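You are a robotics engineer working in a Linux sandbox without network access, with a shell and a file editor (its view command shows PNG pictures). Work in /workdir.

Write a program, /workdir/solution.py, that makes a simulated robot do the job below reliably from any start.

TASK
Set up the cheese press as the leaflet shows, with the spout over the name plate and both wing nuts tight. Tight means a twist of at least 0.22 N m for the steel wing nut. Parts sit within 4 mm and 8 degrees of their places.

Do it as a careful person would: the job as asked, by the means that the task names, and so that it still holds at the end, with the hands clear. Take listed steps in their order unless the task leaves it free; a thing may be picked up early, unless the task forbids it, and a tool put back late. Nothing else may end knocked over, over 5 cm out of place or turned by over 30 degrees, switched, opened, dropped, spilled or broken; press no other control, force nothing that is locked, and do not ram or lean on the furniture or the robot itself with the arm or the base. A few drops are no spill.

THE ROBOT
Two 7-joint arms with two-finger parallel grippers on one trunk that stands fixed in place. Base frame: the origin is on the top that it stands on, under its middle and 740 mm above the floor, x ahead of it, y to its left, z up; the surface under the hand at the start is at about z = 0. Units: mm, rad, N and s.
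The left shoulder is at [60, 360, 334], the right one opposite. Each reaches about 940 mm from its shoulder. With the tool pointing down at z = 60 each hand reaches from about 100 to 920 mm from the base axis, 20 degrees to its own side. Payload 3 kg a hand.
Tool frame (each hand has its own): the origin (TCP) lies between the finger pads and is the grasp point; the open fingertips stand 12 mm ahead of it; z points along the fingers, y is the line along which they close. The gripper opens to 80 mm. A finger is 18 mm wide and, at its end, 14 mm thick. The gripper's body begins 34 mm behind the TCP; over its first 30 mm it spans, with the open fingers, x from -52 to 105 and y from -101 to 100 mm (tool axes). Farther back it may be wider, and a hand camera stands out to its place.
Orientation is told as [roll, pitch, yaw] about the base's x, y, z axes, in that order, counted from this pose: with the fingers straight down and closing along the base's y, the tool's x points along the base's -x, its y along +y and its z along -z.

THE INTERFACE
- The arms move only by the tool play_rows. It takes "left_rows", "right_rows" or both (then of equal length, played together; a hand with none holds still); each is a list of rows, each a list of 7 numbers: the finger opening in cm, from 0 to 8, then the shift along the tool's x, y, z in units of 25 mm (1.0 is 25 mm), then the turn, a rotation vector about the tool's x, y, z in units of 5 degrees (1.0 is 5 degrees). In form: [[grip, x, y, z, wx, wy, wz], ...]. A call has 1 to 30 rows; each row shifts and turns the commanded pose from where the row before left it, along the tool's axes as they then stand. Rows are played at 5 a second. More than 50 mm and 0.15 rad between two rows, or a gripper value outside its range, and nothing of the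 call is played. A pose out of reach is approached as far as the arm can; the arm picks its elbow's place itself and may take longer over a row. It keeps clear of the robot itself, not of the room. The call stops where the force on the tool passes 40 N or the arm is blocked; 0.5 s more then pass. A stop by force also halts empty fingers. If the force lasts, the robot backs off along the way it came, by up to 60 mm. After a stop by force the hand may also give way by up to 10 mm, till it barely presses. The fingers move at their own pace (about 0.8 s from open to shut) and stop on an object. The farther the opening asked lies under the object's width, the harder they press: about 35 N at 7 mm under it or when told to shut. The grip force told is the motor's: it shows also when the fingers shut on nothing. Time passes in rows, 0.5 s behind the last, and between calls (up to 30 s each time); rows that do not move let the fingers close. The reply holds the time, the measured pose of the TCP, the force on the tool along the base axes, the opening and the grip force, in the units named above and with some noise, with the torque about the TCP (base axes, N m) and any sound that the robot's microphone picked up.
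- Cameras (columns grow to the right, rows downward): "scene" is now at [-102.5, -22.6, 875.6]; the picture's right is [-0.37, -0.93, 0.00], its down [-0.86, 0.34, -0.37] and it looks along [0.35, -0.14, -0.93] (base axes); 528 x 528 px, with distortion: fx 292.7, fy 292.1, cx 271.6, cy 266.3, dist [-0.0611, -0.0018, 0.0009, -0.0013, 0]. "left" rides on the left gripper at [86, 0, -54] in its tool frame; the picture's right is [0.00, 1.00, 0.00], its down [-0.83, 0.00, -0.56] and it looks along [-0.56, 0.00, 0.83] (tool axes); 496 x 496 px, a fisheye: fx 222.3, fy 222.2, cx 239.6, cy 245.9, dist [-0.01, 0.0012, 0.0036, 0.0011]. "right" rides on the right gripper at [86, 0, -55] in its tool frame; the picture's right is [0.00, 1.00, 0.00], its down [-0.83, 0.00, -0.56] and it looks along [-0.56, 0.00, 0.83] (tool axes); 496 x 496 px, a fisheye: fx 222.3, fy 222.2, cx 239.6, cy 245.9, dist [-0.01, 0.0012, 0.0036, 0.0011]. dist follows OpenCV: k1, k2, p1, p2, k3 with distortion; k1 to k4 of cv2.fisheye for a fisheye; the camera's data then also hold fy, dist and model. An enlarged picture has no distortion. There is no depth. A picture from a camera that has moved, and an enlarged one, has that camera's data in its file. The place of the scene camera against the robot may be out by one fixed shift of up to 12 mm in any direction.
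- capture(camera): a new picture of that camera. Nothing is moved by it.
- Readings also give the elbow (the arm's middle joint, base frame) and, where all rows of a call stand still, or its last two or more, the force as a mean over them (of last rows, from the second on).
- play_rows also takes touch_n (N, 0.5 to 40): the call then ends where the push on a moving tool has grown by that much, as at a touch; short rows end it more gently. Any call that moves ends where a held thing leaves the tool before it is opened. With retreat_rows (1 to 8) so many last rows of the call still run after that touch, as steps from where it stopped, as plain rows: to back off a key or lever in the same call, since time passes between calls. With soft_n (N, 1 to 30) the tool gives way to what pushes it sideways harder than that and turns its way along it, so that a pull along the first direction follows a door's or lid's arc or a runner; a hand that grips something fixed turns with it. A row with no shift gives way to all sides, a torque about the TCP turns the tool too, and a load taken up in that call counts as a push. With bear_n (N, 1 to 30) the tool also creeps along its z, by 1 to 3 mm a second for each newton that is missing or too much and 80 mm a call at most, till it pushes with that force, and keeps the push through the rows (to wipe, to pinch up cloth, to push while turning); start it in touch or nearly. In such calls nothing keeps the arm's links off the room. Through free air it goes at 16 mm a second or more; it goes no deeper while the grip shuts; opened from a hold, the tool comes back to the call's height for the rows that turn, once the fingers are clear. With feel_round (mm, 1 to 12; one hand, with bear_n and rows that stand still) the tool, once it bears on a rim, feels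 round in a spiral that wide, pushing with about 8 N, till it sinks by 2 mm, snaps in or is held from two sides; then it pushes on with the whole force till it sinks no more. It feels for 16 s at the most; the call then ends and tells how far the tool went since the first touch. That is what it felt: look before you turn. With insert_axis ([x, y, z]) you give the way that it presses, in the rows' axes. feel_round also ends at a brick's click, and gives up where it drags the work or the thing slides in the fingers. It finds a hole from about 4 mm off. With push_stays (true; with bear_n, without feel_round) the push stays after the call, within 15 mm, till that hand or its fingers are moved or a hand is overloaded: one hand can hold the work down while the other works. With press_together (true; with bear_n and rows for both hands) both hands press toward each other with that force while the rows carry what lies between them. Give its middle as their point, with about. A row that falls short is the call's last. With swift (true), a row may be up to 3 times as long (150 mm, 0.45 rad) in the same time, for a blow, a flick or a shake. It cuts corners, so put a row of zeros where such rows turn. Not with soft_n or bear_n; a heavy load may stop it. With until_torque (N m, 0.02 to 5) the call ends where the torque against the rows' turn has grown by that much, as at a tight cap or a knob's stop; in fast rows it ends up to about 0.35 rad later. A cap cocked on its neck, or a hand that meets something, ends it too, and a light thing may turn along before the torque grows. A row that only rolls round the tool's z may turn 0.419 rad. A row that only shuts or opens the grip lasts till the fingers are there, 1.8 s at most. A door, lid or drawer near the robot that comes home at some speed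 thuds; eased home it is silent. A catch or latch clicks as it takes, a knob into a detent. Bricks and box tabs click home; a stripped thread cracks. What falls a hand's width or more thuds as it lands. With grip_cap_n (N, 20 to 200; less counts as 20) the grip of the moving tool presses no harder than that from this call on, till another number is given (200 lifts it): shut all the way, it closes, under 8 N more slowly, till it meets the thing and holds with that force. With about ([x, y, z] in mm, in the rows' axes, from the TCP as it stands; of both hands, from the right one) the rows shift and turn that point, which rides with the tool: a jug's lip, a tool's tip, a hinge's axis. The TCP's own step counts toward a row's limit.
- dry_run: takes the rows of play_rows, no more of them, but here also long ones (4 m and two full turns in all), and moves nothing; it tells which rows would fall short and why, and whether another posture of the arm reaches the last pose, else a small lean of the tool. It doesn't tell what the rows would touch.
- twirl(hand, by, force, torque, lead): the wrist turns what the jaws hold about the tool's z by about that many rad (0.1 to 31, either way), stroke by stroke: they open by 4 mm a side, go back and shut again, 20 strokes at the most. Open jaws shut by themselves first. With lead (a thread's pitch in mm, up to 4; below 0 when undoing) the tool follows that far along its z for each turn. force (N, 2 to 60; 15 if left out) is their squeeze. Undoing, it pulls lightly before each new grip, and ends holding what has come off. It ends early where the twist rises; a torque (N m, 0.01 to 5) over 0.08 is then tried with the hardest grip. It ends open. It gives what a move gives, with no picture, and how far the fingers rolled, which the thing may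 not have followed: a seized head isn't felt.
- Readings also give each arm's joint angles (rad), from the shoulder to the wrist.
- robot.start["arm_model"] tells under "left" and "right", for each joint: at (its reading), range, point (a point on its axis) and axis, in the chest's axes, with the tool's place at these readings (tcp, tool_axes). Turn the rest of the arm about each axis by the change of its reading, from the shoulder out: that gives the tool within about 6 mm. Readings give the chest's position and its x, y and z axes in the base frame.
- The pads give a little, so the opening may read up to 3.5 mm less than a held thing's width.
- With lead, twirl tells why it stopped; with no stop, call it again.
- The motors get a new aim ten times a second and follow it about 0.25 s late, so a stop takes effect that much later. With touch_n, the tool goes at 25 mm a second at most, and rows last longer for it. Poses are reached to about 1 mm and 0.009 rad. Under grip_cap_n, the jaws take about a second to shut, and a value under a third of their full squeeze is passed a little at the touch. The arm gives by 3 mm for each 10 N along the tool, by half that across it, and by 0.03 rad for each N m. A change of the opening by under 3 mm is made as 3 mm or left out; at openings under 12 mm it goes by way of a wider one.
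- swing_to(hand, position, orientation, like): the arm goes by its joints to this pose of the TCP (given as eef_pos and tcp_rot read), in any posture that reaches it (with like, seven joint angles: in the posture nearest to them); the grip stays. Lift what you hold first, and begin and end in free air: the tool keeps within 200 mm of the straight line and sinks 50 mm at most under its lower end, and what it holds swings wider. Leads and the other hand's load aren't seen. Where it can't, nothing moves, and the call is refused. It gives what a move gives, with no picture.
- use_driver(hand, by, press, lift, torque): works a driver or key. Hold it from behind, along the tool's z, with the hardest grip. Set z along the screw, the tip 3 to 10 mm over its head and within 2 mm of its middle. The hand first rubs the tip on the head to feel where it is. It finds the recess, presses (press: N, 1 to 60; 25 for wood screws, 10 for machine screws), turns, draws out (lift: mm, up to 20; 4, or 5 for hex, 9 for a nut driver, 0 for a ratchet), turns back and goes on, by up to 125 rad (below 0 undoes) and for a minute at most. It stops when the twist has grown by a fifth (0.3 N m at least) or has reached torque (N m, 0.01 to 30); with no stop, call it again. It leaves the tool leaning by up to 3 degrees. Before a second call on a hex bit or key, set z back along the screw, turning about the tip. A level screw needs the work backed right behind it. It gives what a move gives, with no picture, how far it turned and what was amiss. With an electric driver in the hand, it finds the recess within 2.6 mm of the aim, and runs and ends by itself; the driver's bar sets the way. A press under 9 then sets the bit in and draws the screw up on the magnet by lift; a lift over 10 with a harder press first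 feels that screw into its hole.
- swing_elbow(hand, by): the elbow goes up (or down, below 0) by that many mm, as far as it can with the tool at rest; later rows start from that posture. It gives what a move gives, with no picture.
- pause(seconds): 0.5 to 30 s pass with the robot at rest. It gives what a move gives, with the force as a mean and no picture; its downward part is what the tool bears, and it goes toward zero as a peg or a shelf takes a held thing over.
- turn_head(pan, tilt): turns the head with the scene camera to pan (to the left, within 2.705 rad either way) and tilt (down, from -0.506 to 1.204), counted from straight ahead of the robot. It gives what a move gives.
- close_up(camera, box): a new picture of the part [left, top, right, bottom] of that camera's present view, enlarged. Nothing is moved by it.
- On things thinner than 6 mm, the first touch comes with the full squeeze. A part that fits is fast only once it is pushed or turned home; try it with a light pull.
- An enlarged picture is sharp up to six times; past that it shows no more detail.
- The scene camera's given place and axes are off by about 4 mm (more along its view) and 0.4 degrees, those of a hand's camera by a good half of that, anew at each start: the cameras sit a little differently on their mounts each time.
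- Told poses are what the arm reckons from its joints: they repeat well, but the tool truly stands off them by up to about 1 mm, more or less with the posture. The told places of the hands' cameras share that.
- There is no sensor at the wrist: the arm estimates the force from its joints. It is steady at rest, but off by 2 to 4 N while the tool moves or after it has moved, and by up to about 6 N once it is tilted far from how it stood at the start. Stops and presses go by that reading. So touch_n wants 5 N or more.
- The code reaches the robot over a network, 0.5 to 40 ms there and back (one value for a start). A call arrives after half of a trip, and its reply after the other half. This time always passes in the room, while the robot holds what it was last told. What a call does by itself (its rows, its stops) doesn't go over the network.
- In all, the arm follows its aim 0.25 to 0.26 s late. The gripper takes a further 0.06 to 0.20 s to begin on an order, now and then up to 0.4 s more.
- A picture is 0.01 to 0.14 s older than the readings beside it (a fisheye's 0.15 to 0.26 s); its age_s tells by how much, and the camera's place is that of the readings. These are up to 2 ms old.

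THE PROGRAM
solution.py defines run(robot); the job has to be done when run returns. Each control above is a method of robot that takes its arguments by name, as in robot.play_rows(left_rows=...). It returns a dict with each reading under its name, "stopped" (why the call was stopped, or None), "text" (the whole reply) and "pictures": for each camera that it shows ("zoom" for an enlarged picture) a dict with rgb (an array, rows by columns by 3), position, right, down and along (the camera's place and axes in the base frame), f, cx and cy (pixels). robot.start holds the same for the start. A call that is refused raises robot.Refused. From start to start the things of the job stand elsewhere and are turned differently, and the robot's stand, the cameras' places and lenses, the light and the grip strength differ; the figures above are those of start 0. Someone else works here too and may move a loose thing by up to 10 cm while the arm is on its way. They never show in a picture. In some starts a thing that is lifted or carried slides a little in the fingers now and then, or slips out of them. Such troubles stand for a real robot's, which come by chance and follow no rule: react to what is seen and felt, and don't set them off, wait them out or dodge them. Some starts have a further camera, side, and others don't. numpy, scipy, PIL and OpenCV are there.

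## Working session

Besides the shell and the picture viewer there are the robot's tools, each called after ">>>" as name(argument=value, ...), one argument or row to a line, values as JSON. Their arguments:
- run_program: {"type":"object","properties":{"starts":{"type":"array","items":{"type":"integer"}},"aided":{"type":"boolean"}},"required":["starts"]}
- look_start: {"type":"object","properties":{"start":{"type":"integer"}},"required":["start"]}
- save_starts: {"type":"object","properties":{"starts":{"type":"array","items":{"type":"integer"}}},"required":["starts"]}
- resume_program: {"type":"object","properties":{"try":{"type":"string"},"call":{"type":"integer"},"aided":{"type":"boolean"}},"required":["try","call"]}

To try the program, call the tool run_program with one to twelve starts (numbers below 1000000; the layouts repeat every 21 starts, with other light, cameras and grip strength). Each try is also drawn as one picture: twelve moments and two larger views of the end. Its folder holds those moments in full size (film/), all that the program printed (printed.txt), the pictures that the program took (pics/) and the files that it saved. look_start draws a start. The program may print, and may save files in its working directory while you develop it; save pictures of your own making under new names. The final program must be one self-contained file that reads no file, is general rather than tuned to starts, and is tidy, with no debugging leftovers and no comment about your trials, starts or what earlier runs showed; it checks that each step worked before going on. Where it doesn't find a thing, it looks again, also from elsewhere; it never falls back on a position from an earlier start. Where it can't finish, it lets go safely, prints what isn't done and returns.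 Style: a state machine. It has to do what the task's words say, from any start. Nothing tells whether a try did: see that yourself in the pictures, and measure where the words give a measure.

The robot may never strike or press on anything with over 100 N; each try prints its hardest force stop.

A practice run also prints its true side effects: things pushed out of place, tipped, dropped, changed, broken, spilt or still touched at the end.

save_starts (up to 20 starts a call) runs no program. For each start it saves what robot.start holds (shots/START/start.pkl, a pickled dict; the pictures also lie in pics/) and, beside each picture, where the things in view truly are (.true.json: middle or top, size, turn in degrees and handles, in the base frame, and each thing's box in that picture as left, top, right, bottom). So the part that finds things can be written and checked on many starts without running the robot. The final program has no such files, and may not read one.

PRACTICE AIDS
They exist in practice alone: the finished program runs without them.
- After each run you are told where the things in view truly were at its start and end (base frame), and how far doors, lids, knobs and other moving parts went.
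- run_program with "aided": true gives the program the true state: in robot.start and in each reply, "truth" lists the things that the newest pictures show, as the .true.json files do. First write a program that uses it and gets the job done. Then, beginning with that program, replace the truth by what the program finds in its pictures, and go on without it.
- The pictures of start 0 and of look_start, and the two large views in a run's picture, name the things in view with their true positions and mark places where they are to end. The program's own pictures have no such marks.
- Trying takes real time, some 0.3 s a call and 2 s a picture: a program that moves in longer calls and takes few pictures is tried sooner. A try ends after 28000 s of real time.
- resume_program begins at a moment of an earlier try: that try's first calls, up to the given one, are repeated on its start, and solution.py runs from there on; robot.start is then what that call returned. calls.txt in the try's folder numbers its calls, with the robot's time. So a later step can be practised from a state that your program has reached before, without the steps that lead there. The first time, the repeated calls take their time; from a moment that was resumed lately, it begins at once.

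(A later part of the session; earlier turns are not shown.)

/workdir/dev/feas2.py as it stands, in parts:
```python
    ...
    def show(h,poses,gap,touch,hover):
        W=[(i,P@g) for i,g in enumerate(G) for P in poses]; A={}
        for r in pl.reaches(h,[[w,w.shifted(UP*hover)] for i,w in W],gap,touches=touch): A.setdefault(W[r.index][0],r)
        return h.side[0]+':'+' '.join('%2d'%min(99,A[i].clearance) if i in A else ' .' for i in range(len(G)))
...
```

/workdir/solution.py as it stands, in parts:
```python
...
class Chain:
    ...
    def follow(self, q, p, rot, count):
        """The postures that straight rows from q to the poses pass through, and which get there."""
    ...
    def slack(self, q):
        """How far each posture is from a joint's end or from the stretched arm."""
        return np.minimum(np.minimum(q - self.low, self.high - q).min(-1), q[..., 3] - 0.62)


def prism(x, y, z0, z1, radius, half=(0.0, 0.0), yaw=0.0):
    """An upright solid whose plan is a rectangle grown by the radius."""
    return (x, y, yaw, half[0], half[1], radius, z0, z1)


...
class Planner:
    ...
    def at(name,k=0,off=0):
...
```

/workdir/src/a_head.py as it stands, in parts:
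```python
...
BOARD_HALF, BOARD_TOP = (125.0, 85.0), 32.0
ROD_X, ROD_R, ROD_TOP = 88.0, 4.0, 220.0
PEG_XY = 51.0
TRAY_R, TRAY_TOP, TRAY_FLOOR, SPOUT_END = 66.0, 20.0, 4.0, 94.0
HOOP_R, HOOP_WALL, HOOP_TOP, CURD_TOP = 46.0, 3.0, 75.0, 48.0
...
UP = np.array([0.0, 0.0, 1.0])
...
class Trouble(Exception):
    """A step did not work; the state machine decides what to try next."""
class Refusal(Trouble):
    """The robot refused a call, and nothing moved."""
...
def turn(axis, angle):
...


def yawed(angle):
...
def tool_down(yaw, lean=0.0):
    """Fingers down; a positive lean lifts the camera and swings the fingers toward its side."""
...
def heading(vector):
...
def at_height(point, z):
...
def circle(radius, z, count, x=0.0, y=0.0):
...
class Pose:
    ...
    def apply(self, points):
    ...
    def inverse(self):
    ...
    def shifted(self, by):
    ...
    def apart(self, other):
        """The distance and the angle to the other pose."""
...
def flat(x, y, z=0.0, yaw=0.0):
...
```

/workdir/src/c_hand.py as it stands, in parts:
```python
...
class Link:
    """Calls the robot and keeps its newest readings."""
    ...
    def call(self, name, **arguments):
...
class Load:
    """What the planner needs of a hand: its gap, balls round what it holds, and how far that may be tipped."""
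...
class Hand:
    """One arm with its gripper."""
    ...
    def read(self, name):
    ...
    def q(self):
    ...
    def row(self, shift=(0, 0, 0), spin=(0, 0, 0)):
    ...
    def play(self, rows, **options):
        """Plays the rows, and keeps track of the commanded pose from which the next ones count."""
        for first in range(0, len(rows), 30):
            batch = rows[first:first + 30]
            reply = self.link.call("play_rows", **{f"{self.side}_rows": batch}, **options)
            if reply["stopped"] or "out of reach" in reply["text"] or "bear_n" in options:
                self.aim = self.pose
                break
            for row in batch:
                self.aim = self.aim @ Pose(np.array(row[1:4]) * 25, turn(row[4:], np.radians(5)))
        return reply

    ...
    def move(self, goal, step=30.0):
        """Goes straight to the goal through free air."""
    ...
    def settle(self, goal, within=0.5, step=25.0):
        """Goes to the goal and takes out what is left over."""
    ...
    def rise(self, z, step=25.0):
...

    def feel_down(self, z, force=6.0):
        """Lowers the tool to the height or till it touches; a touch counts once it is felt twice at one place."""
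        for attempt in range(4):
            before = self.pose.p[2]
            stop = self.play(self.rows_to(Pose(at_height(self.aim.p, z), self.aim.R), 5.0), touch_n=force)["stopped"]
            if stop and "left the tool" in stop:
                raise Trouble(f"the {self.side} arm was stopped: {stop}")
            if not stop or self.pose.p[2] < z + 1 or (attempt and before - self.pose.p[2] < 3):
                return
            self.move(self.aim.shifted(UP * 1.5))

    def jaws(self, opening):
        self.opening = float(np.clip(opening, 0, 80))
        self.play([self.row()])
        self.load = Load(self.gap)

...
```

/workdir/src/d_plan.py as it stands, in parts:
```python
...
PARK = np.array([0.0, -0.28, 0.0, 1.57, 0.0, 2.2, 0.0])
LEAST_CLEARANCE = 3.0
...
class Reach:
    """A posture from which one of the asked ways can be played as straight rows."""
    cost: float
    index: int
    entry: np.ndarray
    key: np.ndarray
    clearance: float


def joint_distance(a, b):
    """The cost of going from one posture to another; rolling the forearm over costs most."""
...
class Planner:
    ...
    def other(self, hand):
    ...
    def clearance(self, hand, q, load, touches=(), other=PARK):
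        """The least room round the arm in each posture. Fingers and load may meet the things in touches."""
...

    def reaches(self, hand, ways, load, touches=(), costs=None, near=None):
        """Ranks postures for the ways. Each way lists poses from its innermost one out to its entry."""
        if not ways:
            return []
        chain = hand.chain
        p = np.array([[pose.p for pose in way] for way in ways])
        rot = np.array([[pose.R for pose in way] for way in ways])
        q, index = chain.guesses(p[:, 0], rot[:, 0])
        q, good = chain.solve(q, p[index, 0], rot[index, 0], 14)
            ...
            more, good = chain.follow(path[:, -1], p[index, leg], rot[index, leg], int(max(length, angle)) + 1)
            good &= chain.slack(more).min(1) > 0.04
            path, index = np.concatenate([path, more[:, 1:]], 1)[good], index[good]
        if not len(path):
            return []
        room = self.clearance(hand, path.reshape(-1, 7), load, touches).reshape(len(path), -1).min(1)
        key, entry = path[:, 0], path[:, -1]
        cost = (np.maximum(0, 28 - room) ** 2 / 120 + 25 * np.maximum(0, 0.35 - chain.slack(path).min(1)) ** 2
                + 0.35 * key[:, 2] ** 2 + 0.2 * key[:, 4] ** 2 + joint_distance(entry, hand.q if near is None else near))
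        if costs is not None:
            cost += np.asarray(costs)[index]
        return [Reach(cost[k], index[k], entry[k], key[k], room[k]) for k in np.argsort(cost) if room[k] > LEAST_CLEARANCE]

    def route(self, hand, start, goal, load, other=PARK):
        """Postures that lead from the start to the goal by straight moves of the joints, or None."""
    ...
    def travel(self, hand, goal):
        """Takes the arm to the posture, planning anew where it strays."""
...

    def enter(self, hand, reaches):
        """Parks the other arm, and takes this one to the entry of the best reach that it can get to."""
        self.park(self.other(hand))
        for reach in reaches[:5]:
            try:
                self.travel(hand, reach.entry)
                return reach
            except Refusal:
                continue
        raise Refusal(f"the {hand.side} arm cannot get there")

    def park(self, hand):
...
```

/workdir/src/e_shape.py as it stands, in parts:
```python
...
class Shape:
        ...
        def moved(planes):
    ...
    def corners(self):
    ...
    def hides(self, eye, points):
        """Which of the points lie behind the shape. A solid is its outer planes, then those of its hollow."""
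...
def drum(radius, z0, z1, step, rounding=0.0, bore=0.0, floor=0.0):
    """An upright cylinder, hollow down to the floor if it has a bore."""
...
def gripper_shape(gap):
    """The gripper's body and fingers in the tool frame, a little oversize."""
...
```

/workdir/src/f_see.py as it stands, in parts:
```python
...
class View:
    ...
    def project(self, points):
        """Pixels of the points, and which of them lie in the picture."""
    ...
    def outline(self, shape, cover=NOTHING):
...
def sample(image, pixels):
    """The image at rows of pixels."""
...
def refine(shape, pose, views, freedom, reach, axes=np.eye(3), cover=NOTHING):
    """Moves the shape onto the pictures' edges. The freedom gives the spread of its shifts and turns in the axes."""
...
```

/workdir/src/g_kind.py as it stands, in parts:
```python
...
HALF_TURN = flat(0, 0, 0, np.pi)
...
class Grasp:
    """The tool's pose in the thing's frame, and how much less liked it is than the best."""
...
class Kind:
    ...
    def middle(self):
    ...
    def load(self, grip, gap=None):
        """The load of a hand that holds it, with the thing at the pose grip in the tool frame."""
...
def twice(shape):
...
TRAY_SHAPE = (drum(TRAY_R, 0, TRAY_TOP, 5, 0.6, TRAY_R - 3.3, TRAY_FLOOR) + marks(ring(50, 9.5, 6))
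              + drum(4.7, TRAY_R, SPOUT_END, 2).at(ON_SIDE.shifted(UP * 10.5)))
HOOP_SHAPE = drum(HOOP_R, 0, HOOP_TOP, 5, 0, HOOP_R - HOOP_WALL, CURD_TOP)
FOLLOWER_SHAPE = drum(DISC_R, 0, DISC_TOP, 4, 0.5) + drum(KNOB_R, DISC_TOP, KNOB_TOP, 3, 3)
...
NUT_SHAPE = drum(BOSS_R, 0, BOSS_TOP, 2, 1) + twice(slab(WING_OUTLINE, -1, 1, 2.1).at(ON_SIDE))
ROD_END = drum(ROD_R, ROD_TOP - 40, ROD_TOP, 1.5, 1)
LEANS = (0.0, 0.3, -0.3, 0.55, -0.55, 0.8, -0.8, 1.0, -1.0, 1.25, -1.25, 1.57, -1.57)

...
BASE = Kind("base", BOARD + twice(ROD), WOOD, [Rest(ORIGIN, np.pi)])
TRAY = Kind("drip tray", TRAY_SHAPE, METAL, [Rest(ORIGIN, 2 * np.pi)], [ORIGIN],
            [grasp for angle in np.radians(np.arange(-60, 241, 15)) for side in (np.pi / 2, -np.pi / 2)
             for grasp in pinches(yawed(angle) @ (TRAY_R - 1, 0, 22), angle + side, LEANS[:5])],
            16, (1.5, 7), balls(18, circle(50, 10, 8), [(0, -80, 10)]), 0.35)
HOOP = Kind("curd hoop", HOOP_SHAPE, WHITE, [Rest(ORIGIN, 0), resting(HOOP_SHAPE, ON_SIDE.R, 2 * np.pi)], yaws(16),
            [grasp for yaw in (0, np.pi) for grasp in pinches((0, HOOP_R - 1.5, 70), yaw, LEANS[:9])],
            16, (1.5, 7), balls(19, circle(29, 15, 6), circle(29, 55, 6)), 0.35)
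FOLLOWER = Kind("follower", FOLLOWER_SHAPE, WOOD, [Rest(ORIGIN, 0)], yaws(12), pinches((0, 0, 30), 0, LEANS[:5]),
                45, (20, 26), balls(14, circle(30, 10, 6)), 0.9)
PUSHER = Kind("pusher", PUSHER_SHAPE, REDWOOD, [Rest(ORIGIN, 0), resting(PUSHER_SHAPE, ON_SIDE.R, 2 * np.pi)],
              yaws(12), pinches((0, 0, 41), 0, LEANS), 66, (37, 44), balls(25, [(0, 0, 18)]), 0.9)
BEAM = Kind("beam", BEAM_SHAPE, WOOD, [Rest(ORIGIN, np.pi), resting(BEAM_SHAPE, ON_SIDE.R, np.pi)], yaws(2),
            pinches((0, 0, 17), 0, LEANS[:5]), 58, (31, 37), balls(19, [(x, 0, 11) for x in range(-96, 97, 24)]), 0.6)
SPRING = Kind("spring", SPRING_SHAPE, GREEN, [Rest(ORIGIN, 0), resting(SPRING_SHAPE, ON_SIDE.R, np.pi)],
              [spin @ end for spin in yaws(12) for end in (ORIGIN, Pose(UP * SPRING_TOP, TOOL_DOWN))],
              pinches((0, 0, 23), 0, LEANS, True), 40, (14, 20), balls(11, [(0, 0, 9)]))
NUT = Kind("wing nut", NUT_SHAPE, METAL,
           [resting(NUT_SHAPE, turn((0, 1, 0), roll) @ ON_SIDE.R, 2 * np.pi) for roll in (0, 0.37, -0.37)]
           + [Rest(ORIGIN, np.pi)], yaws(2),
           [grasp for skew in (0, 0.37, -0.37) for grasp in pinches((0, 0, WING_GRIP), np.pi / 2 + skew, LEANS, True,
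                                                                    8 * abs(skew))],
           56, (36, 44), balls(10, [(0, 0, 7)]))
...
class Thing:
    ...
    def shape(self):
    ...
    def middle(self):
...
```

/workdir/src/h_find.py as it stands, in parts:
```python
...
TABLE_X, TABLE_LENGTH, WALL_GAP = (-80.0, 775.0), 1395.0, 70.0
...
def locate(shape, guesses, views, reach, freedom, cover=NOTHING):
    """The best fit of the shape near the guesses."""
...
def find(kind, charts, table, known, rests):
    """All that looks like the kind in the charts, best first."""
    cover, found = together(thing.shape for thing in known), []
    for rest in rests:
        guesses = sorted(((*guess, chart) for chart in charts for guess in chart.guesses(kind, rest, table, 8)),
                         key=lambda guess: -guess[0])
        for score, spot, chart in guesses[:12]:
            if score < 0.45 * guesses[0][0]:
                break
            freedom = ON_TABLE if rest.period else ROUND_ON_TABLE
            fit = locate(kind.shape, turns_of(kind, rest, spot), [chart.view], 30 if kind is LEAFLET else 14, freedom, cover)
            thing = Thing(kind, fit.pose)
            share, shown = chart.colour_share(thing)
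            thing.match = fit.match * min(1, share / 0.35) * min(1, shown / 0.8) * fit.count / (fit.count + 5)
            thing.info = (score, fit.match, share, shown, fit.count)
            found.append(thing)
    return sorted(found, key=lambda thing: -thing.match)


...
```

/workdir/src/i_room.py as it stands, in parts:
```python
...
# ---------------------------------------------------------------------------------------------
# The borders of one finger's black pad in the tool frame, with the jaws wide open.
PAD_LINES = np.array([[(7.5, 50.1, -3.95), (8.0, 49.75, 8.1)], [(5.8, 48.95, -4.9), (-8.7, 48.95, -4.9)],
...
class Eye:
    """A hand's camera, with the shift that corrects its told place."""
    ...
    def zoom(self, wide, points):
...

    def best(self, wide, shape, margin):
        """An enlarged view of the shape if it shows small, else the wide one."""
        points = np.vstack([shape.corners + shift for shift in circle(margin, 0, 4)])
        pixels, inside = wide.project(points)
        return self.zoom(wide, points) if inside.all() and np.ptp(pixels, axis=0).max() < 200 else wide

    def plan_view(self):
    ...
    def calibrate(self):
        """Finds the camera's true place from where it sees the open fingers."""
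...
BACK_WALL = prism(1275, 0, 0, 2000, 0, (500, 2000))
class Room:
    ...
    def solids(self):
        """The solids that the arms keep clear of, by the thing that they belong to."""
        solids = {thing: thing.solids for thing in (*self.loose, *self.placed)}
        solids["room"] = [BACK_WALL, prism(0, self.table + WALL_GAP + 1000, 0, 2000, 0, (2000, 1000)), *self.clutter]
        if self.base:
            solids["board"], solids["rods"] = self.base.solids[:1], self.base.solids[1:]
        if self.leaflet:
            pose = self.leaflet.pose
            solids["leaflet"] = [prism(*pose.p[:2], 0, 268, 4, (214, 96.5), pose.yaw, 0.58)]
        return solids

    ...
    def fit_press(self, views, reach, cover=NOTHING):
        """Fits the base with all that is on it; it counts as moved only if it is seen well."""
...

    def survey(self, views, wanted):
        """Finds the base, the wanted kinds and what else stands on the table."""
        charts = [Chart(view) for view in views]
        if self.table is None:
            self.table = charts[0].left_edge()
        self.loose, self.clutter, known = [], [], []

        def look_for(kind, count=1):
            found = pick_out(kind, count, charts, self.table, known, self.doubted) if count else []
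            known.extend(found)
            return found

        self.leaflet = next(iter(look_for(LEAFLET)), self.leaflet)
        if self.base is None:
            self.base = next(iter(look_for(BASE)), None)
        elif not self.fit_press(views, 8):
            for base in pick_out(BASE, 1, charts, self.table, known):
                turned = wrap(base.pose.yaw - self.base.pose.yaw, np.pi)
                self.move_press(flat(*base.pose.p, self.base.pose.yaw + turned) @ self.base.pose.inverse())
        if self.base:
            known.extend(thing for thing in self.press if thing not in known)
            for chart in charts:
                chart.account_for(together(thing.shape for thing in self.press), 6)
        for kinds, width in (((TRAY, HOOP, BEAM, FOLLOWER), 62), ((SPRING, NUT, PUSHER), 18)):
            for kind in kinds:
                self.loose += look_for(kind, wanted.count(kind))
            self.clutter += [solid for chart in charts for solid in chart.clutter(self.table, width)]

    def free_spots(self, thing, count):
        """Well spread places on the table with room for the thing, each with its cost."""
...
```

View /workdir/start0/pics/000_scene.png

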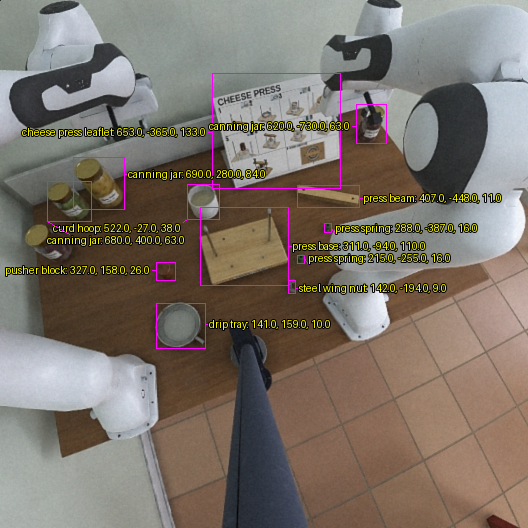

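```bash
cd /workdir; cp -r src /tmp/src_old; python3 - <<'EOF'
import re
def sub(f,a,b,n=1):
    s=open(f).read(); assert s.count(a)>=1,(f,a); open(f,'w').write(s.replace(a,b) if n==0 else s.replace(a,b,n))
# planner
sub('src/d_plan.py','''    cost: float
    index: int
    entry: np.ndarray
    key: np.ndarray
    clearance: float
''','''    hand: Hand
    index: int
    entry: np.ndarray
    cost: float

    def cost_from(self, q):
        return self.cost + joint_distance(self.entry, q)
''')
sub('src/d_plan.py','def reaches(self, hand, ways, load, touches=(), costs=None, near=None):','def reaches(self, hand, ways, load, touches=(), costs=None):')
sub('src/d_plan.py',' + 0.2 * key[:, 4] ** 2 + joint_distance(entry, hand.q if near is None else near))',' + 0.2 * key[:, 4] ** 2)')
sub('src/d_plan.py','return [Reach(cost[k], index[k], entry[k], key[k], room[k]) for k in np.argsort(cost) if room[k] > LEAST_CLEARANCE]','return [Reach(hand, index[k], entry[k], cost[k]) for k in np.argsort(cost) if room[k] > LEAST_CLEARANCE]')
sub('src/d_plan.py','''    def enter(self, hand, reaches):
        """Parks the other arm, and takes this one to the entry of the best reach that it can get to."""
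        self.park(self.other(hand))
        for reach in reaches[:5]:
            try:
                self.travel(hand, reach.entry)
                return reach
            except Refusal:
                continue
        raise Refusal(f"the {hand.side} arm cannot get there")
''','''    def enter(self, reaches, near=None):
        """Takes an arm to the entry of the best reach that it can get to, with the other arm parked."""
        for reach in sorted(reaches, key=lambda r: r.cost_from(r.hand.q if near is None else near))[:5]:
            self.park(self.other(reach.hand))
            try:
                self.travel(reach.hand, reach.entry)
                return reach
            except Refusal:
                continue
        raise Refusal("no arm can get there")

    def allows(self, hand, goal, touches):
        """Whether straight rows from where the arm stands get to the goal, and keep clear."""
        path, there = hand.chain.follow(hand.q[None], goal.p[None], goal.R[None], 5)
        return (there[0] and hand.chain.slack(path).min() > 0.02
                and self.clearance(hand, path[0], hand.load, touches).min() > LEAST_CLEARANCE)
''')
# hand
sub('src/c_hand.py','def feel_down(self, z, force=6.0):','def feel_down(self, z, step=4.0, force=6.0):')
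sub('src/c_hand.py','self.aim.R), 5.0), touch_n','self.aim.R), step), touch_n')
sub('src/c_hand.py','''    def jaws(self''','''    def roll(self, angle, pace, **options):
        """Rolls the tool about its z, clockwise seen from behind it; tells why it stopped, if it did."""
        count = int(abs(angle) / pace) + 1
        return self.play([self.row(spin=(0, 0, angle / count))] * count, **options)["stopped"]

    def jaws(self''')
sub('src/h_find.py','''            thing.info = (score, fit.match, share, shown, fit.count)
''','')
sub('src/g_kind.py','ROD_END = drum(ROD_R, ROD_TOP - 40, ROD_TOP, 1.5, 1)\n','''ROD_END = drum(ROD_R, ROD_TOP - 17, ROD_TOP, 1.2, 1)
ROD_END.edges = ROD_END.edges[ROD_END.edges[:, 8] >= 0]
''')
sub('src/i_room.py','''    def best(self, wide, shape, margin):
        """An enlarged view of the shape if it shows small, else the wide one."""
        points = np.vstack([shape.corners + shift for shift in circle(margin, 0, 4)])
        pixels, inside = wide.project(points)
        return self.zoom(wide, points) if inside.all() and np.ptp(pixels, axis=0).max() < 200 else wide
''','''    def views(self, wide, shape, margin):
        """An enlarged view of the shape if it shows small; else the wide one, and enlarged ones of its small pieces."""
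        def small(hulls, size):
            grown = [np.vstack([hull + shift for shift in circle(margin, 0, 4)]) for hull in hulls]
            shown = [(points, *wide.project(points)) for points in grown]
            return [self.zoom(wide, points) for points, pixels, inside in shown
                    if inside.all() and np.ptp(pixels, axis=0).max() < size]

        return small([shape.corners], 200) or [wide, *small(shape.hulls, 80)]
''')
sub('src/i_room.py','''        solids["room"] = [BACK_WALL, prism(0, self.table + WALL_GAP + 1000, 0, 2000, 0, (2000, 1000)), *self.clutter]
        if self.base:
            solids["board"], solids["rods"] = self.base.solids[:1], self.base.solids[1:]
''','''        if self.table is not None:
            solids["room"] = [BACK_WALL, prism(0, self.table + WALL_GAP + 1000, 0, 2000, 0, (2000, 1000)), *self.clutter]
        if self.base:
            solids["board"], solids["rods"] = self.base.solids[:1], self.base.solids[1:]
            solids["pegs"] = [prism(*peg[:2], 0, PEG_TOP, 4) for peg in self.base.pose.apply(PEGS)]
''')
sub('src/a_head.py','PEG_XY = 51.0\n','PEGS, PEG_TOP = [(x, y, 0.0) for x in (-51, 51) for y in (-51, 51)], 44.0\n')
EOF
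cat > src/j_job.py <<'EOF'
# ---------------------------------------------------------------------------------------------
# The steps of the leaflet, and how to carry them out
# ---------------------------------------------------------------------------------------------
HOVER, CLEAR_OF_RODS = 90.0, 255.0
FINGER_TIPS = np.array([(x, y, 12.0) for x in (-9, 9) for y in (-22, 22)])
PROBES = np.array([(0, 0, 0), (1.4, 0, 0), (-1.4, 0, 0), (0, 1.4, 0), (0, -1.4, 0), (2.8, 0, 0), (-2.8, 0, 0)], float)
IN_HAND = np.array([4.0, 0.7, 4.0, 0.04, 0.1, 0.04])
JUST_GRIPPED = np.array([2.0, 2.0, 0, 0, 0, 0.08])


@dataclass
class Step:
    """A part's seat in the base's frame, the turns that it may have there, and the guide that it goes into or over.

    Heights are those of the part's foot: it is lined up at over, goes in gently down to through, and is let down
    to low; it sits right if it gets down to high.
    """
    kind: Kind
    seat: Pose
    turns: list
    guide: Shape
    over: float
    through: float
    low: float
    high: float

    @property
    def on_rod(self):
        return self.over > ROD_TOP


ROD_ENDS = twice(ROD_END.at(flat(ROD_X, 0)))
STEPS = [Step(TRAY, flat(0, 0, 32), yaws(1), BASE.shape, 57, 40, 29.5, 35),
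         Step(HOOP, flat(0, 0, 36), yaws(16), TRAY_SHAPE.at(flat(0, 0, 32)), 64, 44, 33.5, 38.5),
         Step(FOLLOWER, flat(0, 0, 84), yaws(12), HOOP_SHAPE.at(flat(0, 0, 36)), 120, 106, 82, 88),
         Step(PUSHER, flat(0, 0, 96), yaws(12), HOOP_SHAPE.at(flat(0, 0, 36)) + FOLLOWER_SHAPE.at(flat(0, 0, 84)),
              126, 112, 94, 100),
         Step(BEAM, flat(0, 0, 148), yaws(2), ROD_ENDS, 226, 213, 146.5, 152),
         *(Step(SPRING, flat(x, 0, 170), yaws(12), ROD_END.at(flat(x, 0)), 226, 213, 172.5, 190) for x in (-ROD_X, ROD_X)),
         *(Step(NUT, flat(x, 0, 209), yaws(12), ROD_END.at(flat(x, 0)), 226, 213, 210.5, 214) for x in (-ROD_X, ROD_X))]


@dataclass
class Plan:
    """A hand takes a thing, seen as lying at pose, by a grasp and brings it to one of the aims."""
    cost: float
    thing: Thing
    pose: Pose
    grasp: Pose
    pick: Reach
    put: Reach
    aims: list
    to_press: bool


def level(tool, floor):
    """Whether the jaws come from above, close level and stay over the floor."""
    return abs(tool.R[2, 1]) < 0.15 and tool.R[2, 2] < -0.3 and tool.apply(FINGER_TIPS)[:, 2].min() > floor - 1.5


def lift_for(thing_pose, on_press):
    return UP * (CLEAR_OF_RODS - thing_pose.p[2] if on_press else HOVER)


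class Chooser:
    """Chooses the hand, the grasp and the postures with which a part is moved."""

    def __init__(self, planner, room):
        self.planner, self.room = planner, room

    def touches(self, step):
        """What the fingers may come close to at the step's seat."""
        return ("board", *self.room.placed, *(("rods",) if step.on_rod else ()))

    def puts(self, hand, step, grasps, aims, to_press):
        """Reaches that lay the part at the aims (pose and cost), with the grasp and the aim of each."""
        pairs = [(grasp, aim) for grasp in grasps for aim in aims if to_press or level(aim[0] @ grasp.pose, 0)]
        ways = [[aim @ grasp.pose, (aim @ grasp.pose).shifted(lift_for(aim, to_press))] for grasp, (aim, _) in pairs]
        reaches = self.planner.reaches(hand, ways, Load(step.kind.opening), self.touches(step) if to_press else ("table",),
                                       [cost for _, (_, cost) in pairs])
        return [(reach, pairs[reach.index][0], pairs[reach.index][1][0]) for reach in reaches]

    def picks(self, hand, step, thing, grasps):
        """Reaches that take the thing, with the grasp and the thing's pose of each."""
        floor = thing.shape.corners[:, 2].min()
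        pairs = [(grasp, thing.pose @ spin) for grasp in grasps for spin in thing.kind.spins
                 if level(thing.pose @ spin @ grasp.pose, floor)]
        ways = [[pose @ grasp.pose, (pose @ grasp.pose).shifted(lift_for(pose, thing.on_press))] for grasp, pose in pairs]
        touches = (thing, "table", *(self.touches(step) if thing.on_press else ()))
        return [(reach, *pairs[reach.index]) for reach in self.planner.reaches(hand, ways, Load(thing.kind.opening), touches)]

    def seat_aims(self, step):
        return [(self.room.base.pose @ step.seat @ spin, 0.0) for spin in step.turns]

    def table_aims(self, thing):
        """Poses on free spots of the table, upright or lying as the thing does now."""
        foot = thing.shape.corners[:, 2].min()
        rests = [(ORIGIN, 0.0)]
        if thing.pose.R[2, 2] < 0.9 and not thing.on_press:
            rests.append((thing.pose.shifted(-at_height(thing.middle, foot)), 4.0))
        return [(flat(*spot) @ spin @ rest, cost + more) for spot, cost in self.room.free_spots(thing, 3)
                for spin in yaws(8) for rest, more in rests]

    def plans(self, step, thing, grasps, aims, to_press):
        plans = []
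        for hand in self.planner.hands:
            picks = self.picks(hand, step, thing, grasps)
            usable = [grasp for grasp in grasps if any(grasp is taken for _, taken, _ in picks)]
            puts = self.puts(hand, step, usable, aims, to_press)
            for grasp in usable:
                own = [put for put, taken, _ in puts if taken is grasp][:40]
                for pick, _, pose in [entry for entry in picks if entry[1] is grasp][:12] if own else ():
                    put = min(own, key=lambda reach: reach.cost_from(pick.entry))
                    cost = grasp.cost + pick.cost_from(hand.q) + put.cost_from(pick.entry)
                    plans.append(Plan(cost, thing, pose, grasp.pose, pick, put, aims, to_press))
        return plans

    def passable(self, plan):
        """Whether the arm has a way to the thing, and one with it."""
        hand, kind, solids = plan.pick.hand, plan.thing.kind, self.planner.solids
        if self.planner.route(hand, hand.q, plan.pick.entry, Load(80.0)) is None:
            return False
        own = solids.pop(plan.thing)
        way = self.planner.route(hand, plan.pick.entry, plan.put.entry, kind.load(plan.grasp.inverse()))
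        solids[plan.thing] = own
        return way is not None

    def best(self, step, things, to_press, whim):
        """The best plan that is passable. Awkward grasps are only weighed if the easy ones give nothing good."""
        plans, least = [], -1.0
        for most in (0.1, 1.3, 2.5, np.inf):
            grasps = [grasp for grasp in step.kind.grasps if least < grasp.cost <= most]
            for thing in things:
                plans += self.plans(step, thing, grasps, self.seat_aims(step) if to_press else self.table_aims(thing), to_press)
            if min((plan.cost for plan in plans), default=np.inf) < most + 4:
                break
            least = most
        plans.sort(key=lambda plan: plan.cost + whim * self.planner.random.random())
        return next((plan for plan in plans[:8] if self.passable(plan)), None)

    def choose(self, step, whim):
        """A plan straight to the seat or, failing that, to a better place on the table."""
        things = [thing for thing in self.room.loose if thing.kind is step.kind]
        things = [thing for thing in things if thing.on_press] or things
        plan = self.best(step, things, True, whim) or self.best(step, things, False, whim)
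        if plan is None:
            raise Trouble(f"no arm can move the {step.kind.name}")
        return plan


# ---------------------------------------------------------------------------------------------
# Turning a wing nut: the half shut jaws push its wings round like a fork
# ---------------------------------------------------------------------------------------------
FORK_Z, FORK_ENTRY, FORK_GAP, FORK_OPEN = 223.0, 275.0, 20.0, 54.0
FORK_LEAD, STROKE, OVERRUN = 0.35, np.pi + 0.38, 0.5
FAST, SLOW = 0.4, 0.07
NUT_SEAT, NUT_PITCH = 202.0, 1.25
SNUG, TIGHT = 0.45, 0.55


class Fork:
    """A hand over a rod. Its roll counts clockwise from the yaw at which its strokes begin."""

    def __init__(self, hand, centre, yaw):
        self.hand, self.centre, self.yaw = hand, centre, yaw

    @staticmethod
    def way(centre, yaw):
        rolls = np.linspace(STROKE + OVERRUN, 0, 4)
        return [*(Pose(at_height(centre, FORK_Z), tool_down(yaw - roll)) for roll in rolls),
                Pose(at_height(centre, FORK_ENTRY), tool_down(yaw))]

    def roll_of(self, pose):
        return (self.yaw - heading(-pose.R[:, 0]) + 1) % (2 * np.pi) - 1

    def roll_to(self, roll, pace, **options):
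        stop = self.hand.roll(roll - self.roll_of(self.hand.aim), pace, **options)
        if stop and "torque" not in stop and "twist" not in stop:
            raise Trouble(f"the {self.hand.side} arm was stopped: {stop}")
        return stop

    def centre_up(self, z):
        self.hand.settle(Pose(at_height(self.centre, z), tool_down(heading(-self.hand.aim.R[:, 0]))))

    def holds(self):
        """After a stop: whether the nut stops the hand again at the same place, under a harder twist."""
        for _ in range(5):
            before = self.roll_of(self.hand.pose)
            self.roll_to(before - 0.25, 2 * SLOW)
            if not self.roll_to(min(before + 0.35, STROKE + OVERRUN), SLOW, until_torque=TIGHT):
                return False
            if self.roll_of(self.hand.pose) - before < 0.1:
                return True
        return False

    def tighten(self, nut):
        """Strokes till the nut holds; fast only while it is surely far from its seat."""
        fast = int((nut.pose.p[2] - NUT_SEAT - 2.3) / (NUT_PITCH / 2))
        start = (self.yaw - nut.pose.yaw + FORK_LEAD) % np.pi
        for stroke in range(max(fast, 0) + 14):
            self.roll_to(start, FAST)
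            if start:
                self.centre_up(FORK_Z)
            self.hand.jaws(FORK_GAP)
            pace, torque = (FAST, 2 * SNUG) if stroke < fast else (SLOW, SNUG)
            stop = self.roll_to(STROKE, pace, until_torque=torque)
            tight = bool(stop) and self.holds()
            reached = self.roll_of(self.hand.aim)
            if stop:
                self.roll_to(reached - 0.3, 2 * SLOW)
            self.hand.jaws(FORK_OPEN)
            if tight:
                nut.pose = flat(*self.centre[:2], NUT_SEAT, self.yaw - reached + STROKE - np.pi + FORK_LEAD)
                return
            start = (reached - STROKE) % np.pi if stop else 0.0
        raise Trouble("the wing nut does not get tight")


# ---------------------------------------------------------------------------------------------
# The job
# ---------------------------------------------------------------------------------------------
class State(Enum):
    START = auto()
    SURVEY = auto()
    READ_PLATE = auto()
    CHOOSE = auto()
    APPROACH = auto()
    GRASP = auto()
    CARRY = auto()
    SEAT = auto()
    LAY_DOWN = auto()
    CHECK = auto()
    TIGHTEN = auto()
    FINISH = auto()
    RECOVER = auto()
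    GIVE_UP = auto()
    DONE = auto()


MOST_SETBACKS, MOST_STATES = 9, 400
STATION_TURNS = (0.0, 0.55, -0.45)


class Job:
    def __init__(self, robot):
        self.link = Link(robot)
        self.hands = [Hand(self.link, side) for side in ("left", "right")]
        self.eyes = {hand: Eye(hand) for hand in self.hands}
        self.room, self.planner = Room(), Planner(self.hands)
        self.chooser = Chooser(self.planner, self.room)
        self.ready = self.plate_known = False
        self.plan = self.aim = self.grip = self.grip_seen = None
        self.to_tighten = [-2, -1, -2]
        self.setbacks = 0

    def run(self):
        state = State.START
        for count in range(MOST_STATES + 1):
            if count == MOST_STATES or self.setbacks > MOST_SETBACKS:
                state = State.GIVE_UP
            self.planner.solids = self.room.solids()
            try:
                state = getattr(self, state.name.lower())()
            except Trouble as trouble:
                print(f"{state.name.lower()}: {trouble}")
                self.setbacks += 1
                state = State.RECOVER
            if state is State.DONE:
                return

    @property
    def step(self):
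        return STEPS[len(self.room.placed)]

    @property
    def hand(self):
        return self.plan.pick.hand

    @property
    def eye(self):
        return self.eyes[self.hand]

    @property
    def held(self):
        """The shape of the thing in the hand."""
        return self.plan.thing.kind.shape.at(self.hand.pose @ self.grip)

    def next_task(self):
        if not self.plate_known:
            return State.READ_PLATE
        if len(self.room.placed) == len(STEPS):
            return State.TIGHTEN if self.to_tighten else State.FINISH
        return State.CHOOSE if self.in_sight() else State.SURVEY

    def in_sight(self):
        return len(self.room.placed) == len(STEPS) or any(thing.kind is self.step.kind for thing in self.room.loose)

    def park_both(self):
        for hand in sorted(self.hands, key=lambda hand: -abs(hand.pose.p[1])):
            self.planner.park(hand)

    # -- Looking round -------------------------------------------------------------------------
    def start(self):
        """Lifts both hands out of the cameras' way, and calibrates the cameras."""
        if max(hand.pose.p[2] for hand in self.hands) < 420:
            self.link.call("play_rows", **{f"{hand.side}_rows": [hand.row((0, 0, -up)) for up in (20, 40, 40, 40, 20)]
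                                           for hand in self.hands})
        for hand in self.hands:
            hand.aim = hand.pose
        self.park_both()
        for eye in self.eyes.values():
            eye.calibrate()
        self.ready = True
        return State.SURVEY

    def survey(self):
        """Looks over the table from above, from other places too if what is needed next does not show."""
        wanted = [step.kind for step in STEPS[len(self.room.placed):]]
        self.park_both()
        for station in STATION_TURNS:
            views = []
            for hand, eye in self.eyes.items():
                self.planner.travel(hand, PARK + station * np.eye(7)[0] * hand.chain.mirror[1])
                views.append(eye.plan_view())
                self.planner.park(hand)
            self.room.survey(views, wanted)
            self.planner.solids = self.room.solids()
            if self.room.base and self.in_sight():
                return self.next_task()
        raise Trouble(f"the {self.step.kind.name if self.room.base else 'base'} is not to be seen")

    def read_plate(self):
        """Looks at a long side of the base: the name plate is grey, where the wood beside it is yellow."""
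        base = self.room.base
        for sides in ((1, -1), (1,), (-1,)):
            stands = [(side, flat(x, side * y, 190, heading((-x, side * (BOARD_HALF[1] - y))) + off), abs(off) + abs(x) / 90)
                      for side in sides for x in (0, -70, 70) for y in (160, 200) for off in (0, -0.6, 0.6, -1.2, 1.2)]
            ways = [[base.pose @ stand @ Pose(NONE, tool_down(0)), base.pose @ stand @ Pose(UP * 60, tool_down(0))]
                    for _, stand, _ in stands]
            reaches = [reach for hand in self.hands
                       for reach in self.planner.reaches(hand, ways, Load(80.0), costs=[cost for *_, cost in stands])]
            if not reaches:
                continue
            reach = self.planner.enter(reaches)
            reach.hand.move(ways[reach.index][0])
            view, side = self.eyes[reach.hand].wide(), stands[reach.index][0]
            reach.hand.move(ways[reach.index][1])
            if not self.room.fit_press([view], 12):
                raise Trouble("the base is not where it was seen")
            greyness = self.room.greyness(view, side)
            if greyness > 0.2 or abs(greyness) < 0.08:
                if (side > 0) == (greyness > 0.2):
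                    base.pose = base.pose @ HALF_TURN
                self.plate_known = True
                return self.next_task()
        raise Trouble("the name plate is not to be seen")

    # -- Taking a part -------------------------------------------------------------------------
    def choose(self):
        self.plan = self.chooser.choose(self.step, 1.5 * self.setbacks)
        self.plan.thing.pose = self.plan.pose
        return State.APPROACH

    def look_at(self, thing, reach):
        """Fits the thing anew; tells whether it is there."""
        views = self.eye.views(self.eye.wide(), thing.shape, reach)
        if self.room.refit(thing, views, reach):
            return True
        self.room.doubted.append((thing.kind, thing.middle))
        raise Trouble(f"the {thing.kind.name} is not where it was seen")

    def approach(self):
        """Goes over the thing, and looks at it from there and from just above it."""
        plan, hand, thing = self.plan, self.hand, self.plan.thing
        self.planner.enter([plan.pick])
        hand.jaws(thing.kind.opening)
        self.look_at(thing, 14)
        distance, angle = thing.pose.apart(plan.pose)
        if distance > 12 or angle > 0.3:
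            return State.CHOOSE
        tool = thing.pose @ plan.grasp
        above = thing.shape.corners[:, 2].max() + 10 - tool.apply(FINGER_TIPS)[:, 2].min()
        hand.move(Pose(at_height(tool.p, hand.aim.p[2]), tool.R))
        hand.feel_down(tool.p[2] + above, 5, 8)
        self.look_at(thing, 6)
        return State.GRASP

    def grasp(self):
        hand, thing = self.hand, self.plan.thing
        tool = thing.pose @ self.plan.grasp
        hand.settle(Pose(at_height(tool.p, hand.aim.p[2]), tool.R))
        hand.feel_down(tool.p[2])
        if hand.pose.p[2] > tool.p[2] + 3:
            raise Trouble(f"the fingers do not get round the {thing.kind.name}")
        hand.jaws(0)
        if not self.gripping():
            raise Trouble(f"the jaws missed the {thing.kind.name}")
        views = self.eye.views(self.eye.wide(), thing.shape, 5)
        thing.pose = refine(thing.kind.shape, thing.pose, views, JUST_GRIPPED, 2.5).pose
        self.grip = hand.pose.inverse() @ thing.pose
        self.grip_seen = hand.pose.inverse() @ self.fit_in_hand(views, self.grip).pose
        self.room.loose.remove(thing)
        hand.load = thing.kind.load(self.grip, hand.gap)
        hand.move(hand.aim.shifted(lift_for(thing.pose, thing.on_press)), 15)
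        return State.CARRY

    def gripping(self):
        least, most = self.plan.thing.kind.width
        return self.hand.opening == 0 and least < self.hand.gap < most

    def fit_in_hand(self, views, grip):
        return refine(self.plan.thing.kind.shape, self.hand.pose @ grip, views, IN_HAND, 2.5, self.hand.pose.R)

    def check_grip(self, wide):
        """Makes sure that the thing is still in the hand, and follows it if it has slid in the fingers."""
        kind, seen = self.plan.thing.kind, self.grip_seen
        if not self.gripping():
            raise Trouble(f"the {kind.name} has slipped out")
        views = self.eye.views(wide, self.held, 8)
        slid = [Pose(np.array([x, 0, z]), turn((0, 1, 0), angle)) @ seen
                for x, z, angle in ((5, 0, 0), (-5, 0, 0), (0, 5, 0), (4, 5, 0), (-4, 5, 0), (0, 2, 0.15), (0, 2, -0.15))]
        slid += [seen @ flat(0, 0, 0, angle) for angle in (-0.12, 0.12) if kind is TRAY]
        same = self.fit_in_hand(views, seen)
        best = max((self.fit_in_hand(views, grip) for grip in slid), key=lambda fit: fit.match)
        best = best if best.match > same.match + 0.05 else same
        now = self.hand.pose.inverse() @ best.pose
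        if best.match > SEEN and np.abs(now.apply(kind.shape.corners) - seen.apply(kind.shape.corners)).max() > 0.8:
            self.grip, self.grip_seen = now @ seen.inverse() @ self.grip, now

    # -- Bringing it to its place --------------------------------------------------------------
    def carry(self):
        plan = self.plan
        self.check_grip(self.eye.wide())
        aims = self.chooser.seat_aims(self.step) if plan.to_press else plan.aims
        puts = self.chooser.puts(self.hand, self.step, [Grasp(self.grip.inverse(), 0.0)], aims, plan.to_press)
        reach = self.planner.enter([put for put, _, _ in puts], plan.put.entry)
        self.aim = next(aim for put, _, aim in puts if put is reach)
        return State.SEAT if plan.to_press else State.LAY_DOWN

    def tool_for(self, pose, z):
        """The tool's pose that holds the thing over the pose, with its foot at the height."""
        return Pose(at_height(pose.p, z), pose.R) @ self.grip.inverse()

    def lookout(self, step, aim):
        """The nearest place beside the seat from which the held part does not hide the guide."""
        tool = self.tool_for(aim, step.over + 8)
        guide, kind = step.guide.at(self.room.base.pose), step.kind
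        cover = gripper_shape(self.hand.gap) + kind.shape.at(self.grip)
        shifts = np.vstack([circle(radius, 0, 8) for radius in (18, 30, 45)]) @ yawed(heading(tool.R[:, 1])).T

        def worth(place):
            shown = guide.outline(place.apply(CAMERA), cover.at(place))[3].sum() / guide.outline(place.apply(CAMERA), NOTHING)[3].sum()
            return shown - np.linalg.norm(place.p - tool.p) / 300

        places = sorted((tool.shifted(shift) for shift in shifts), key=worth, reverse=True)
        return next((place for place in places if self.planner.allows(self.hand, place, ())), tool)

    def seat(self):
        """Lines the part up with its guide by sight, and feels it down; tries beside that if it does not go in."""
        step, hand, room = self.step, self.hand, self.room
        wide, place = self.eye.wide(), room.base.pose.inverse() @ self.aim
        self.check_grip(wide)
        if not room.fit_press([wide], 10, self.held):
            raise Trouble("the press is not where it was seen")
        press = room.base.pose
        for probe in PROBES:
            hand.move(self.tool_for(press @ place, hand.aim.apply(self.grip.p)[2]))
            hand.move(self.lookout(step, press @ place) if step.on_rod else self.tool_for(press @ place, step.over), 20)
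            wide = self.eye.wide()
            self.check_grip(wide)
            freedom = ON_TABLE if len(step.turns) < 3 else ROUND_ON_TABLE
            fit = locate(step.guide, [press], self.eye.views(wide, step.guide.at(press), 8), 5, freedom, self.held)
            press = fit.pose if fit.match > SEEN else press
            self.aim = (press @ place).shifted(yawed(heading(hand.aim.R[:, 1]) + np.pi / 2) @ probe)
            hand.move(self.tool_for(self.aim, hand.aim.apply(self.grip.p)[2]))
            hand.settle(self.tool_for(self.aim, step.over), 0.3)
            if self.let_in(step):
                self.let_go()
                return State.CHECK
            hand.rise(self.tool_for(self.aim, step.over).p[2], 10)
        raise Trouble(f"the {step.kind.name} does not go in")

    def let_in(self, step):
        for z, pace in ((step.through, 2.0), (step.low + 6, 5.0), (step.low, 2.0)):
            if z < self.hand.aim.apply(self.grip.p)[2]:
                self.hand.feel_down(self.tool_for(self.aim, z).p[2], pace)
                foot = self.hand.pose.apply(self.grip.p)[2]
                if foot > z + 2:
                    return foot < step.high
        return True

    def let_go(self):
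        thing = self.plan.thing
        thing.pose, self.grip = self.aim, None
        self.hand.jaws(thing.kind.opening)
        self.hand.move(self.hand.aim.shifted(UP * 40), 15)

    def lay_down(self):
        thing = self.plan.thing
        self.check_grip(self.eye.wide())
        self.hand.settle(self.tool_for(self.aim, self.aim.p[2] + 20))
        self.hand.feel_down(self.tool_for(self.aim, self.aim.p[2] - 1).p[2], 2.5)
        self.let_go()
        thing.on_press = False
        self.room.loose.append(thing)
        self.hand.move(self.hand.aim.shifted(UP * (HOVER - 40)))
        return State.SURVEY if self.setbacks else State.CHOOSE

    def check(self):
        """Looks whether the part sits at its place; if not, it is taken again."""
        thing, step, room = self.plan.thing, self.step, self.room
        wide = self.eye.wide()
        views = self.eye.views(wide, thing.shape, 8)
        self.hand.rise(self.hand.aim.p[2] - 40 + CLEAR_OF_RODS - step.seat.p[2])
        thing.on_press = True
        if not room.refit(thing, views, 6):
            raise Trouble(f"the {thing.kind.name} is not seen at its place")
        distance, angle = thing.pose.apart(self.aim)
        if distance > 3.3 or (thing.kind is TRAY and angle > np.radians(5)):
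            room.loose.append(thing)
            self.setbacks += 1
            return State.CHOOSE
        room.placed.append(thing)
        self.setbacks = 0
        return self.next_task()

    # -- The wing nuts -------------------------------------------------------------------------
    def tighten(self):
        nut = self.room.placed[self.to_tighten[0]]
        angles = np.arange(12) * np.pi / 6
        ways = [Fork.way(nut.pose.p, yaw) for yaw in angles]
        reach = self.planner.enter([reach for hand in self.hands for reach in
                                    self.planner.reaches(hand, ways, Load(FORK_OPEN), ("rods", *self.room.placed))])
        fork = Fork(reach.hand, nut.pose.p, angles[reach.index])
        self.sight_nut(fork, nut)
        reach.hand.feel_down(FORK_Z)
        if reach.hand.pose.p[2] > FORK_Z + 2:
            raise Trouble("the fingers do not get round the wing nut")
        fork.tighten(nut)
        reach.hand.rise(FORK_ENTRY)
        self.to_tighten.pop(0)
        self.setbacks = 0
        return self.next_task()

    def sight_nut(self, fork, nut):
        """Finds the nut's place, height and turn from two sides, and centres the hand over it."""
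        eye, views = self.eyes[fork.hand], []
        fork.hand.jaws(FORK_OPEN)
        fork.centre_up(FORK_ENTRY - 20)
        for roll in (0.0, 2.6):
            fork.roll_to(roll, FAST)
            views += eye.views(eye.wide(), nut.shape, 8)
        guesses = [nut.pose @ flat(0, 0, 0, yaw) for yaw in np.arange(0, np.pi, 0.2)]
        fit = locate(NUT_SHAPE, guesses, views, 6, np.array([10, 10, 5, 0, 0, 0.3]))
        if fit.match < SEEN:
            raise Trouble("the wing nut is not seen on its rod")
        nut.pose, fork.centre = fit.pose, fit.pose.p
        fork.centre_up(FORK_ENTRY - 20)

    def finish(self):
        self.park_both()
        print("The cheese press is set up, and both wing nuts are tight.")
        return State.DONE

    # -- Setbacks ------------------------------------------------------------------------------
    def back_off(self):
        """Takes the hands straight up out of the work, with empty jaws opened first."""
        for hand in self.hands:
            hand.aim = hand.pose
            if not (self.grip and hand is self.hand) and (hand.opening == 0 or hand.opening == FORK_GAP):
                hand.jaws(FORK_OPEN if hand.opening else self.plan.thing.kind.opening)
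            for z in (hand.pose.p[2] + 40, 140, 200, 260, 320):
                goal = Pose(at_height(hand.aim.p, z), hand.aim.R)
                if hand.aim.p[2] < min(z, 320) and hand.chain.follow(hand.q[None], goal.p[None], goal.R[None], 3)[1][0]:
                    hand.rise(z, 15)

    def recover(self):
        if not self.ready:
            return State.START
        self.link.call("pause", seconds=2.0)
        if self.grip and not self.gripping():
            self.grip = None
        self.back_off()
        if self.grip is None:
            return State.SURVEY
        if self.setbacks % 2 == 0:
            self.plan.aims, self.plan.to_press = self.chooser.table_aims(self.plan.thing), False
        return State.CARRY

    def give_up(self):
        try:
            self.back_off()
            if self.grip:
                self.plan.aims, self.plan.to_press = self.chooser.table_aims(self.plan.thing), False
                self.carry()
                self.lay_down()
            self.park_both()
        except Trouble as trouble:
            print(f"give up: {trouble}")
        left = [f"the {step.kind.name} is not in place" for step in STEPS[len(self.room.placed):]]
        print("Not done:", "; ".join(left + ["the wing nuts are not known to be tight"] * bool(self.to_tighten)))
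        return State.DONE


def run(robot):
    Job(robot).run()
EOF
python3 - <<'EOF'
def sub(f,a,b,n=1):
    s=open(f).read(); assert s.count(a)>=1,(f,a); open(f,'w').write(s.replace(a,b,n))
sub('/workdir/src/i_room.py','''# The borders of one finger''','''CAMERA = np.array([86.0, 0.0, -54.0])
# The borders of one finger''')
sub('/workdir/src/i_room.py','''    def survey(self, views, wanted):''','''    def greyness(self, view, side):
        """By how much the middle of a long side of the base is less yellow than its ends; nan if it is hidden."""
        def yellowness(xs):
            points = self.base.pose.apply([(x, side * (BOARD_HALF[1] + 2), z) for x in xs for z in (11, 16, 21)])
            pixels, shown = view.project(points)
            shown &= ~(view.cover + self.cover(self.base)).hides(view.camera.p, points)
            return np.median(sample(view.tone, pixels[None, shown])[0, :, 2]) if shown.mean() > 0.3 else np.nan

        return yellowness([*range(-112, -66, 4), *range(68, 113, 4)]) - yellowness(range(-44, 45, 4))

    def refit(self, thing, views, reach):
        """Fits a thing to close views near where it was seen; tells whether it is there."""
        kind, cover = thing.kind, self.cover(thing, *([self.base] if thing.on_press else []))
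        spot = flat(*thing.middle[:2])
        turned = [spot @ flat(0, 0, 0, yaw) @ spot.inverse() @ thing.pose for yaw in np.array([0, -0.6, 0.6]) * reach / kind.size]
        fit = locate(kind.shape, turned, views, reach, ON_TABLE, cover)
        fit = refine(kind.shape, fit.pose, views, ON_TABLE, 2, cover=cover)
        doubts = sum(k is kind and np.linalg.norm(p - thing.middle) < 15 for k, p in self.doubted)
        if fit.match < SEEN * 0.9 ** doubts:
            return False
        thing.pose = fit.pose
        return True

    def survey(self, views, wanted):''')
EOF
cat > mk.sh <<'EOF'
#!/bin/sh
# usage: sh mk.sh [dev files...]
cd /workdir
python3 - "$@" <<'PY'
import glob,sys
parts=[open(f).read().rstrip('\n') for f in sorted(glob.glob('src/*.py'))]+[open('dev/'+f).read() for f in sys.argv[1:]]
open('solution.py','w').write('\n\n\n'.join(parts)+'\n')
PY
EOF
sh mk.sh; python3 -c "import solution"; wc solution.py; python3 -c "
import pickle; s=pickle.load(open('shots/0/start.pkl','rb')); print(s.keys())"; ls runs | tail -5; cat dev/vis.py dev/data.py; grep -h "torque\b.*grown\|twist" -r runs/02[4-9]*/printed.txt | head -5
```

```text
 2060 11783 99029 solution.py
dict_keys(['stopped', 'text', 'time', 'left_eef_pos', 'left_tcp_rot', 'left_wrist_force', 'left_wrist_torque', 'left_finger_gap', 'left_grasp_force', 'left_joint angles', 'left_elbow', 'right_eef_pos', 'right_tcp_rot', 'right_wrist_force', 'right_wrist_torque', 'right_finger_gap', 'right_grasp_force', 'right_joint angles', 'right_elbow', 'chest position', 'chest axes', 'head pan, tilt', 'pictures', 'arm_model'])
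030_start45
030_start48
030_start52
030_start54
030_start57
import sys,time; sys.path[:0]=['/workdir','/workdir/dev']
import glob as _g
for _f in sorted(_g.glob('/workdir/src/[a-h]_*.py')): exec(compile(open(_f).read(),_f,'exec'))
import os; os.chdir('/workdir')
from data import *; from mont import montage
np.set_printoptions(precision=2,suppress=True,linewidth=200)
def tool_of(r):
    s=r['cam']; d=r['readings']
    return Pose(np.array(d[s+'_eef_pos'],float),Rotation.from_euler('xyz',d[s+'_tcp_rot']).as_matrix()@TOOL_DOWN),float(d[s+'_finger_gap'])
def view_of(r,shift=np.zeros(3),cover=True):
    T,g=tool_of(r); p=loadpic(r['file']); v=View.of(p,T.R@shift,gripper_shape(g).at(T) if cover else NOTHING); v.rgb=p['rgb']; v.tool=T; v.gap=g; return v
def draw(v,shapes,scale=1,cover=None,crop=None):
    im=cv2.resize(v.rgb[...,::-1],None,fx=scale,fy=scale,interpolation=cv2.INTER_CUBIC); allp=[]
    for s,c in zip(shapes,[(0,255,0),(0,0,255),(255,255,0),(255,0,255)]*9):
        o=v.outline(s,cover or NOTHING); px=(v.project(o[0])[0]+.5)*scale-.5; allp.append(px)
        for q in px: cv2.circle(im,(int(q[0]*16),int(q[1]*16)),12,c,-1,cv2.LINE_AA,4)
    if crop:
        a=np.vstack(allp); c=(a.min(0)+a.max(0))/2 if len(a) else np.array(im.shape[1::-1])/2; h=int((a.max(0)-a.min(0)).max()*.62+8) if len(a) else 200
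        im=cv2.resize(cv2.getRectSubPix(im,(2*h,2*h),tuple(map(float,c))),(crop,crop),interpolation=cv2.INTER_AREA)
    return im
import glob,pickle,json,cv2,numpy as np
def loadpic(f):
    p=json.load(open(f.replace('.png','.json'))); p['rgb']=cv2.imread(f)[...,::-1].copy(); p['file']=f
    for k in('position','right','down','along'): p[k]=np.array(p[k])
    return p
def records(d):
    R=pickle.load(open(d+'/rec.pkl','rb')); F=[f for f in sorted(glob.glob(d+'/pics/*.png'),key=lambda f:int(f.split('/')[-1].split('_')[0])) if '/000_' not in f]
    assert len(F)>=len(R),(d,len(F),len(R))
    for r,f in zip(R,F): r['file']=f
    return R
def all_truth(R):
    S={}
    for r in R:
        for t in r['truth'] or []:
            if not any(u['name']==t['name'] and np.linalg.norm(np.subtract(u['centre'],t['centre']))<4 for u in S.values()): S[len(S)]=t
    return list(S.values())
SURVEYS=[d[:-8] for d in sorted(glob.glob('/workdir/runs/0[23][890]_start*/rec.pkl'))]
```

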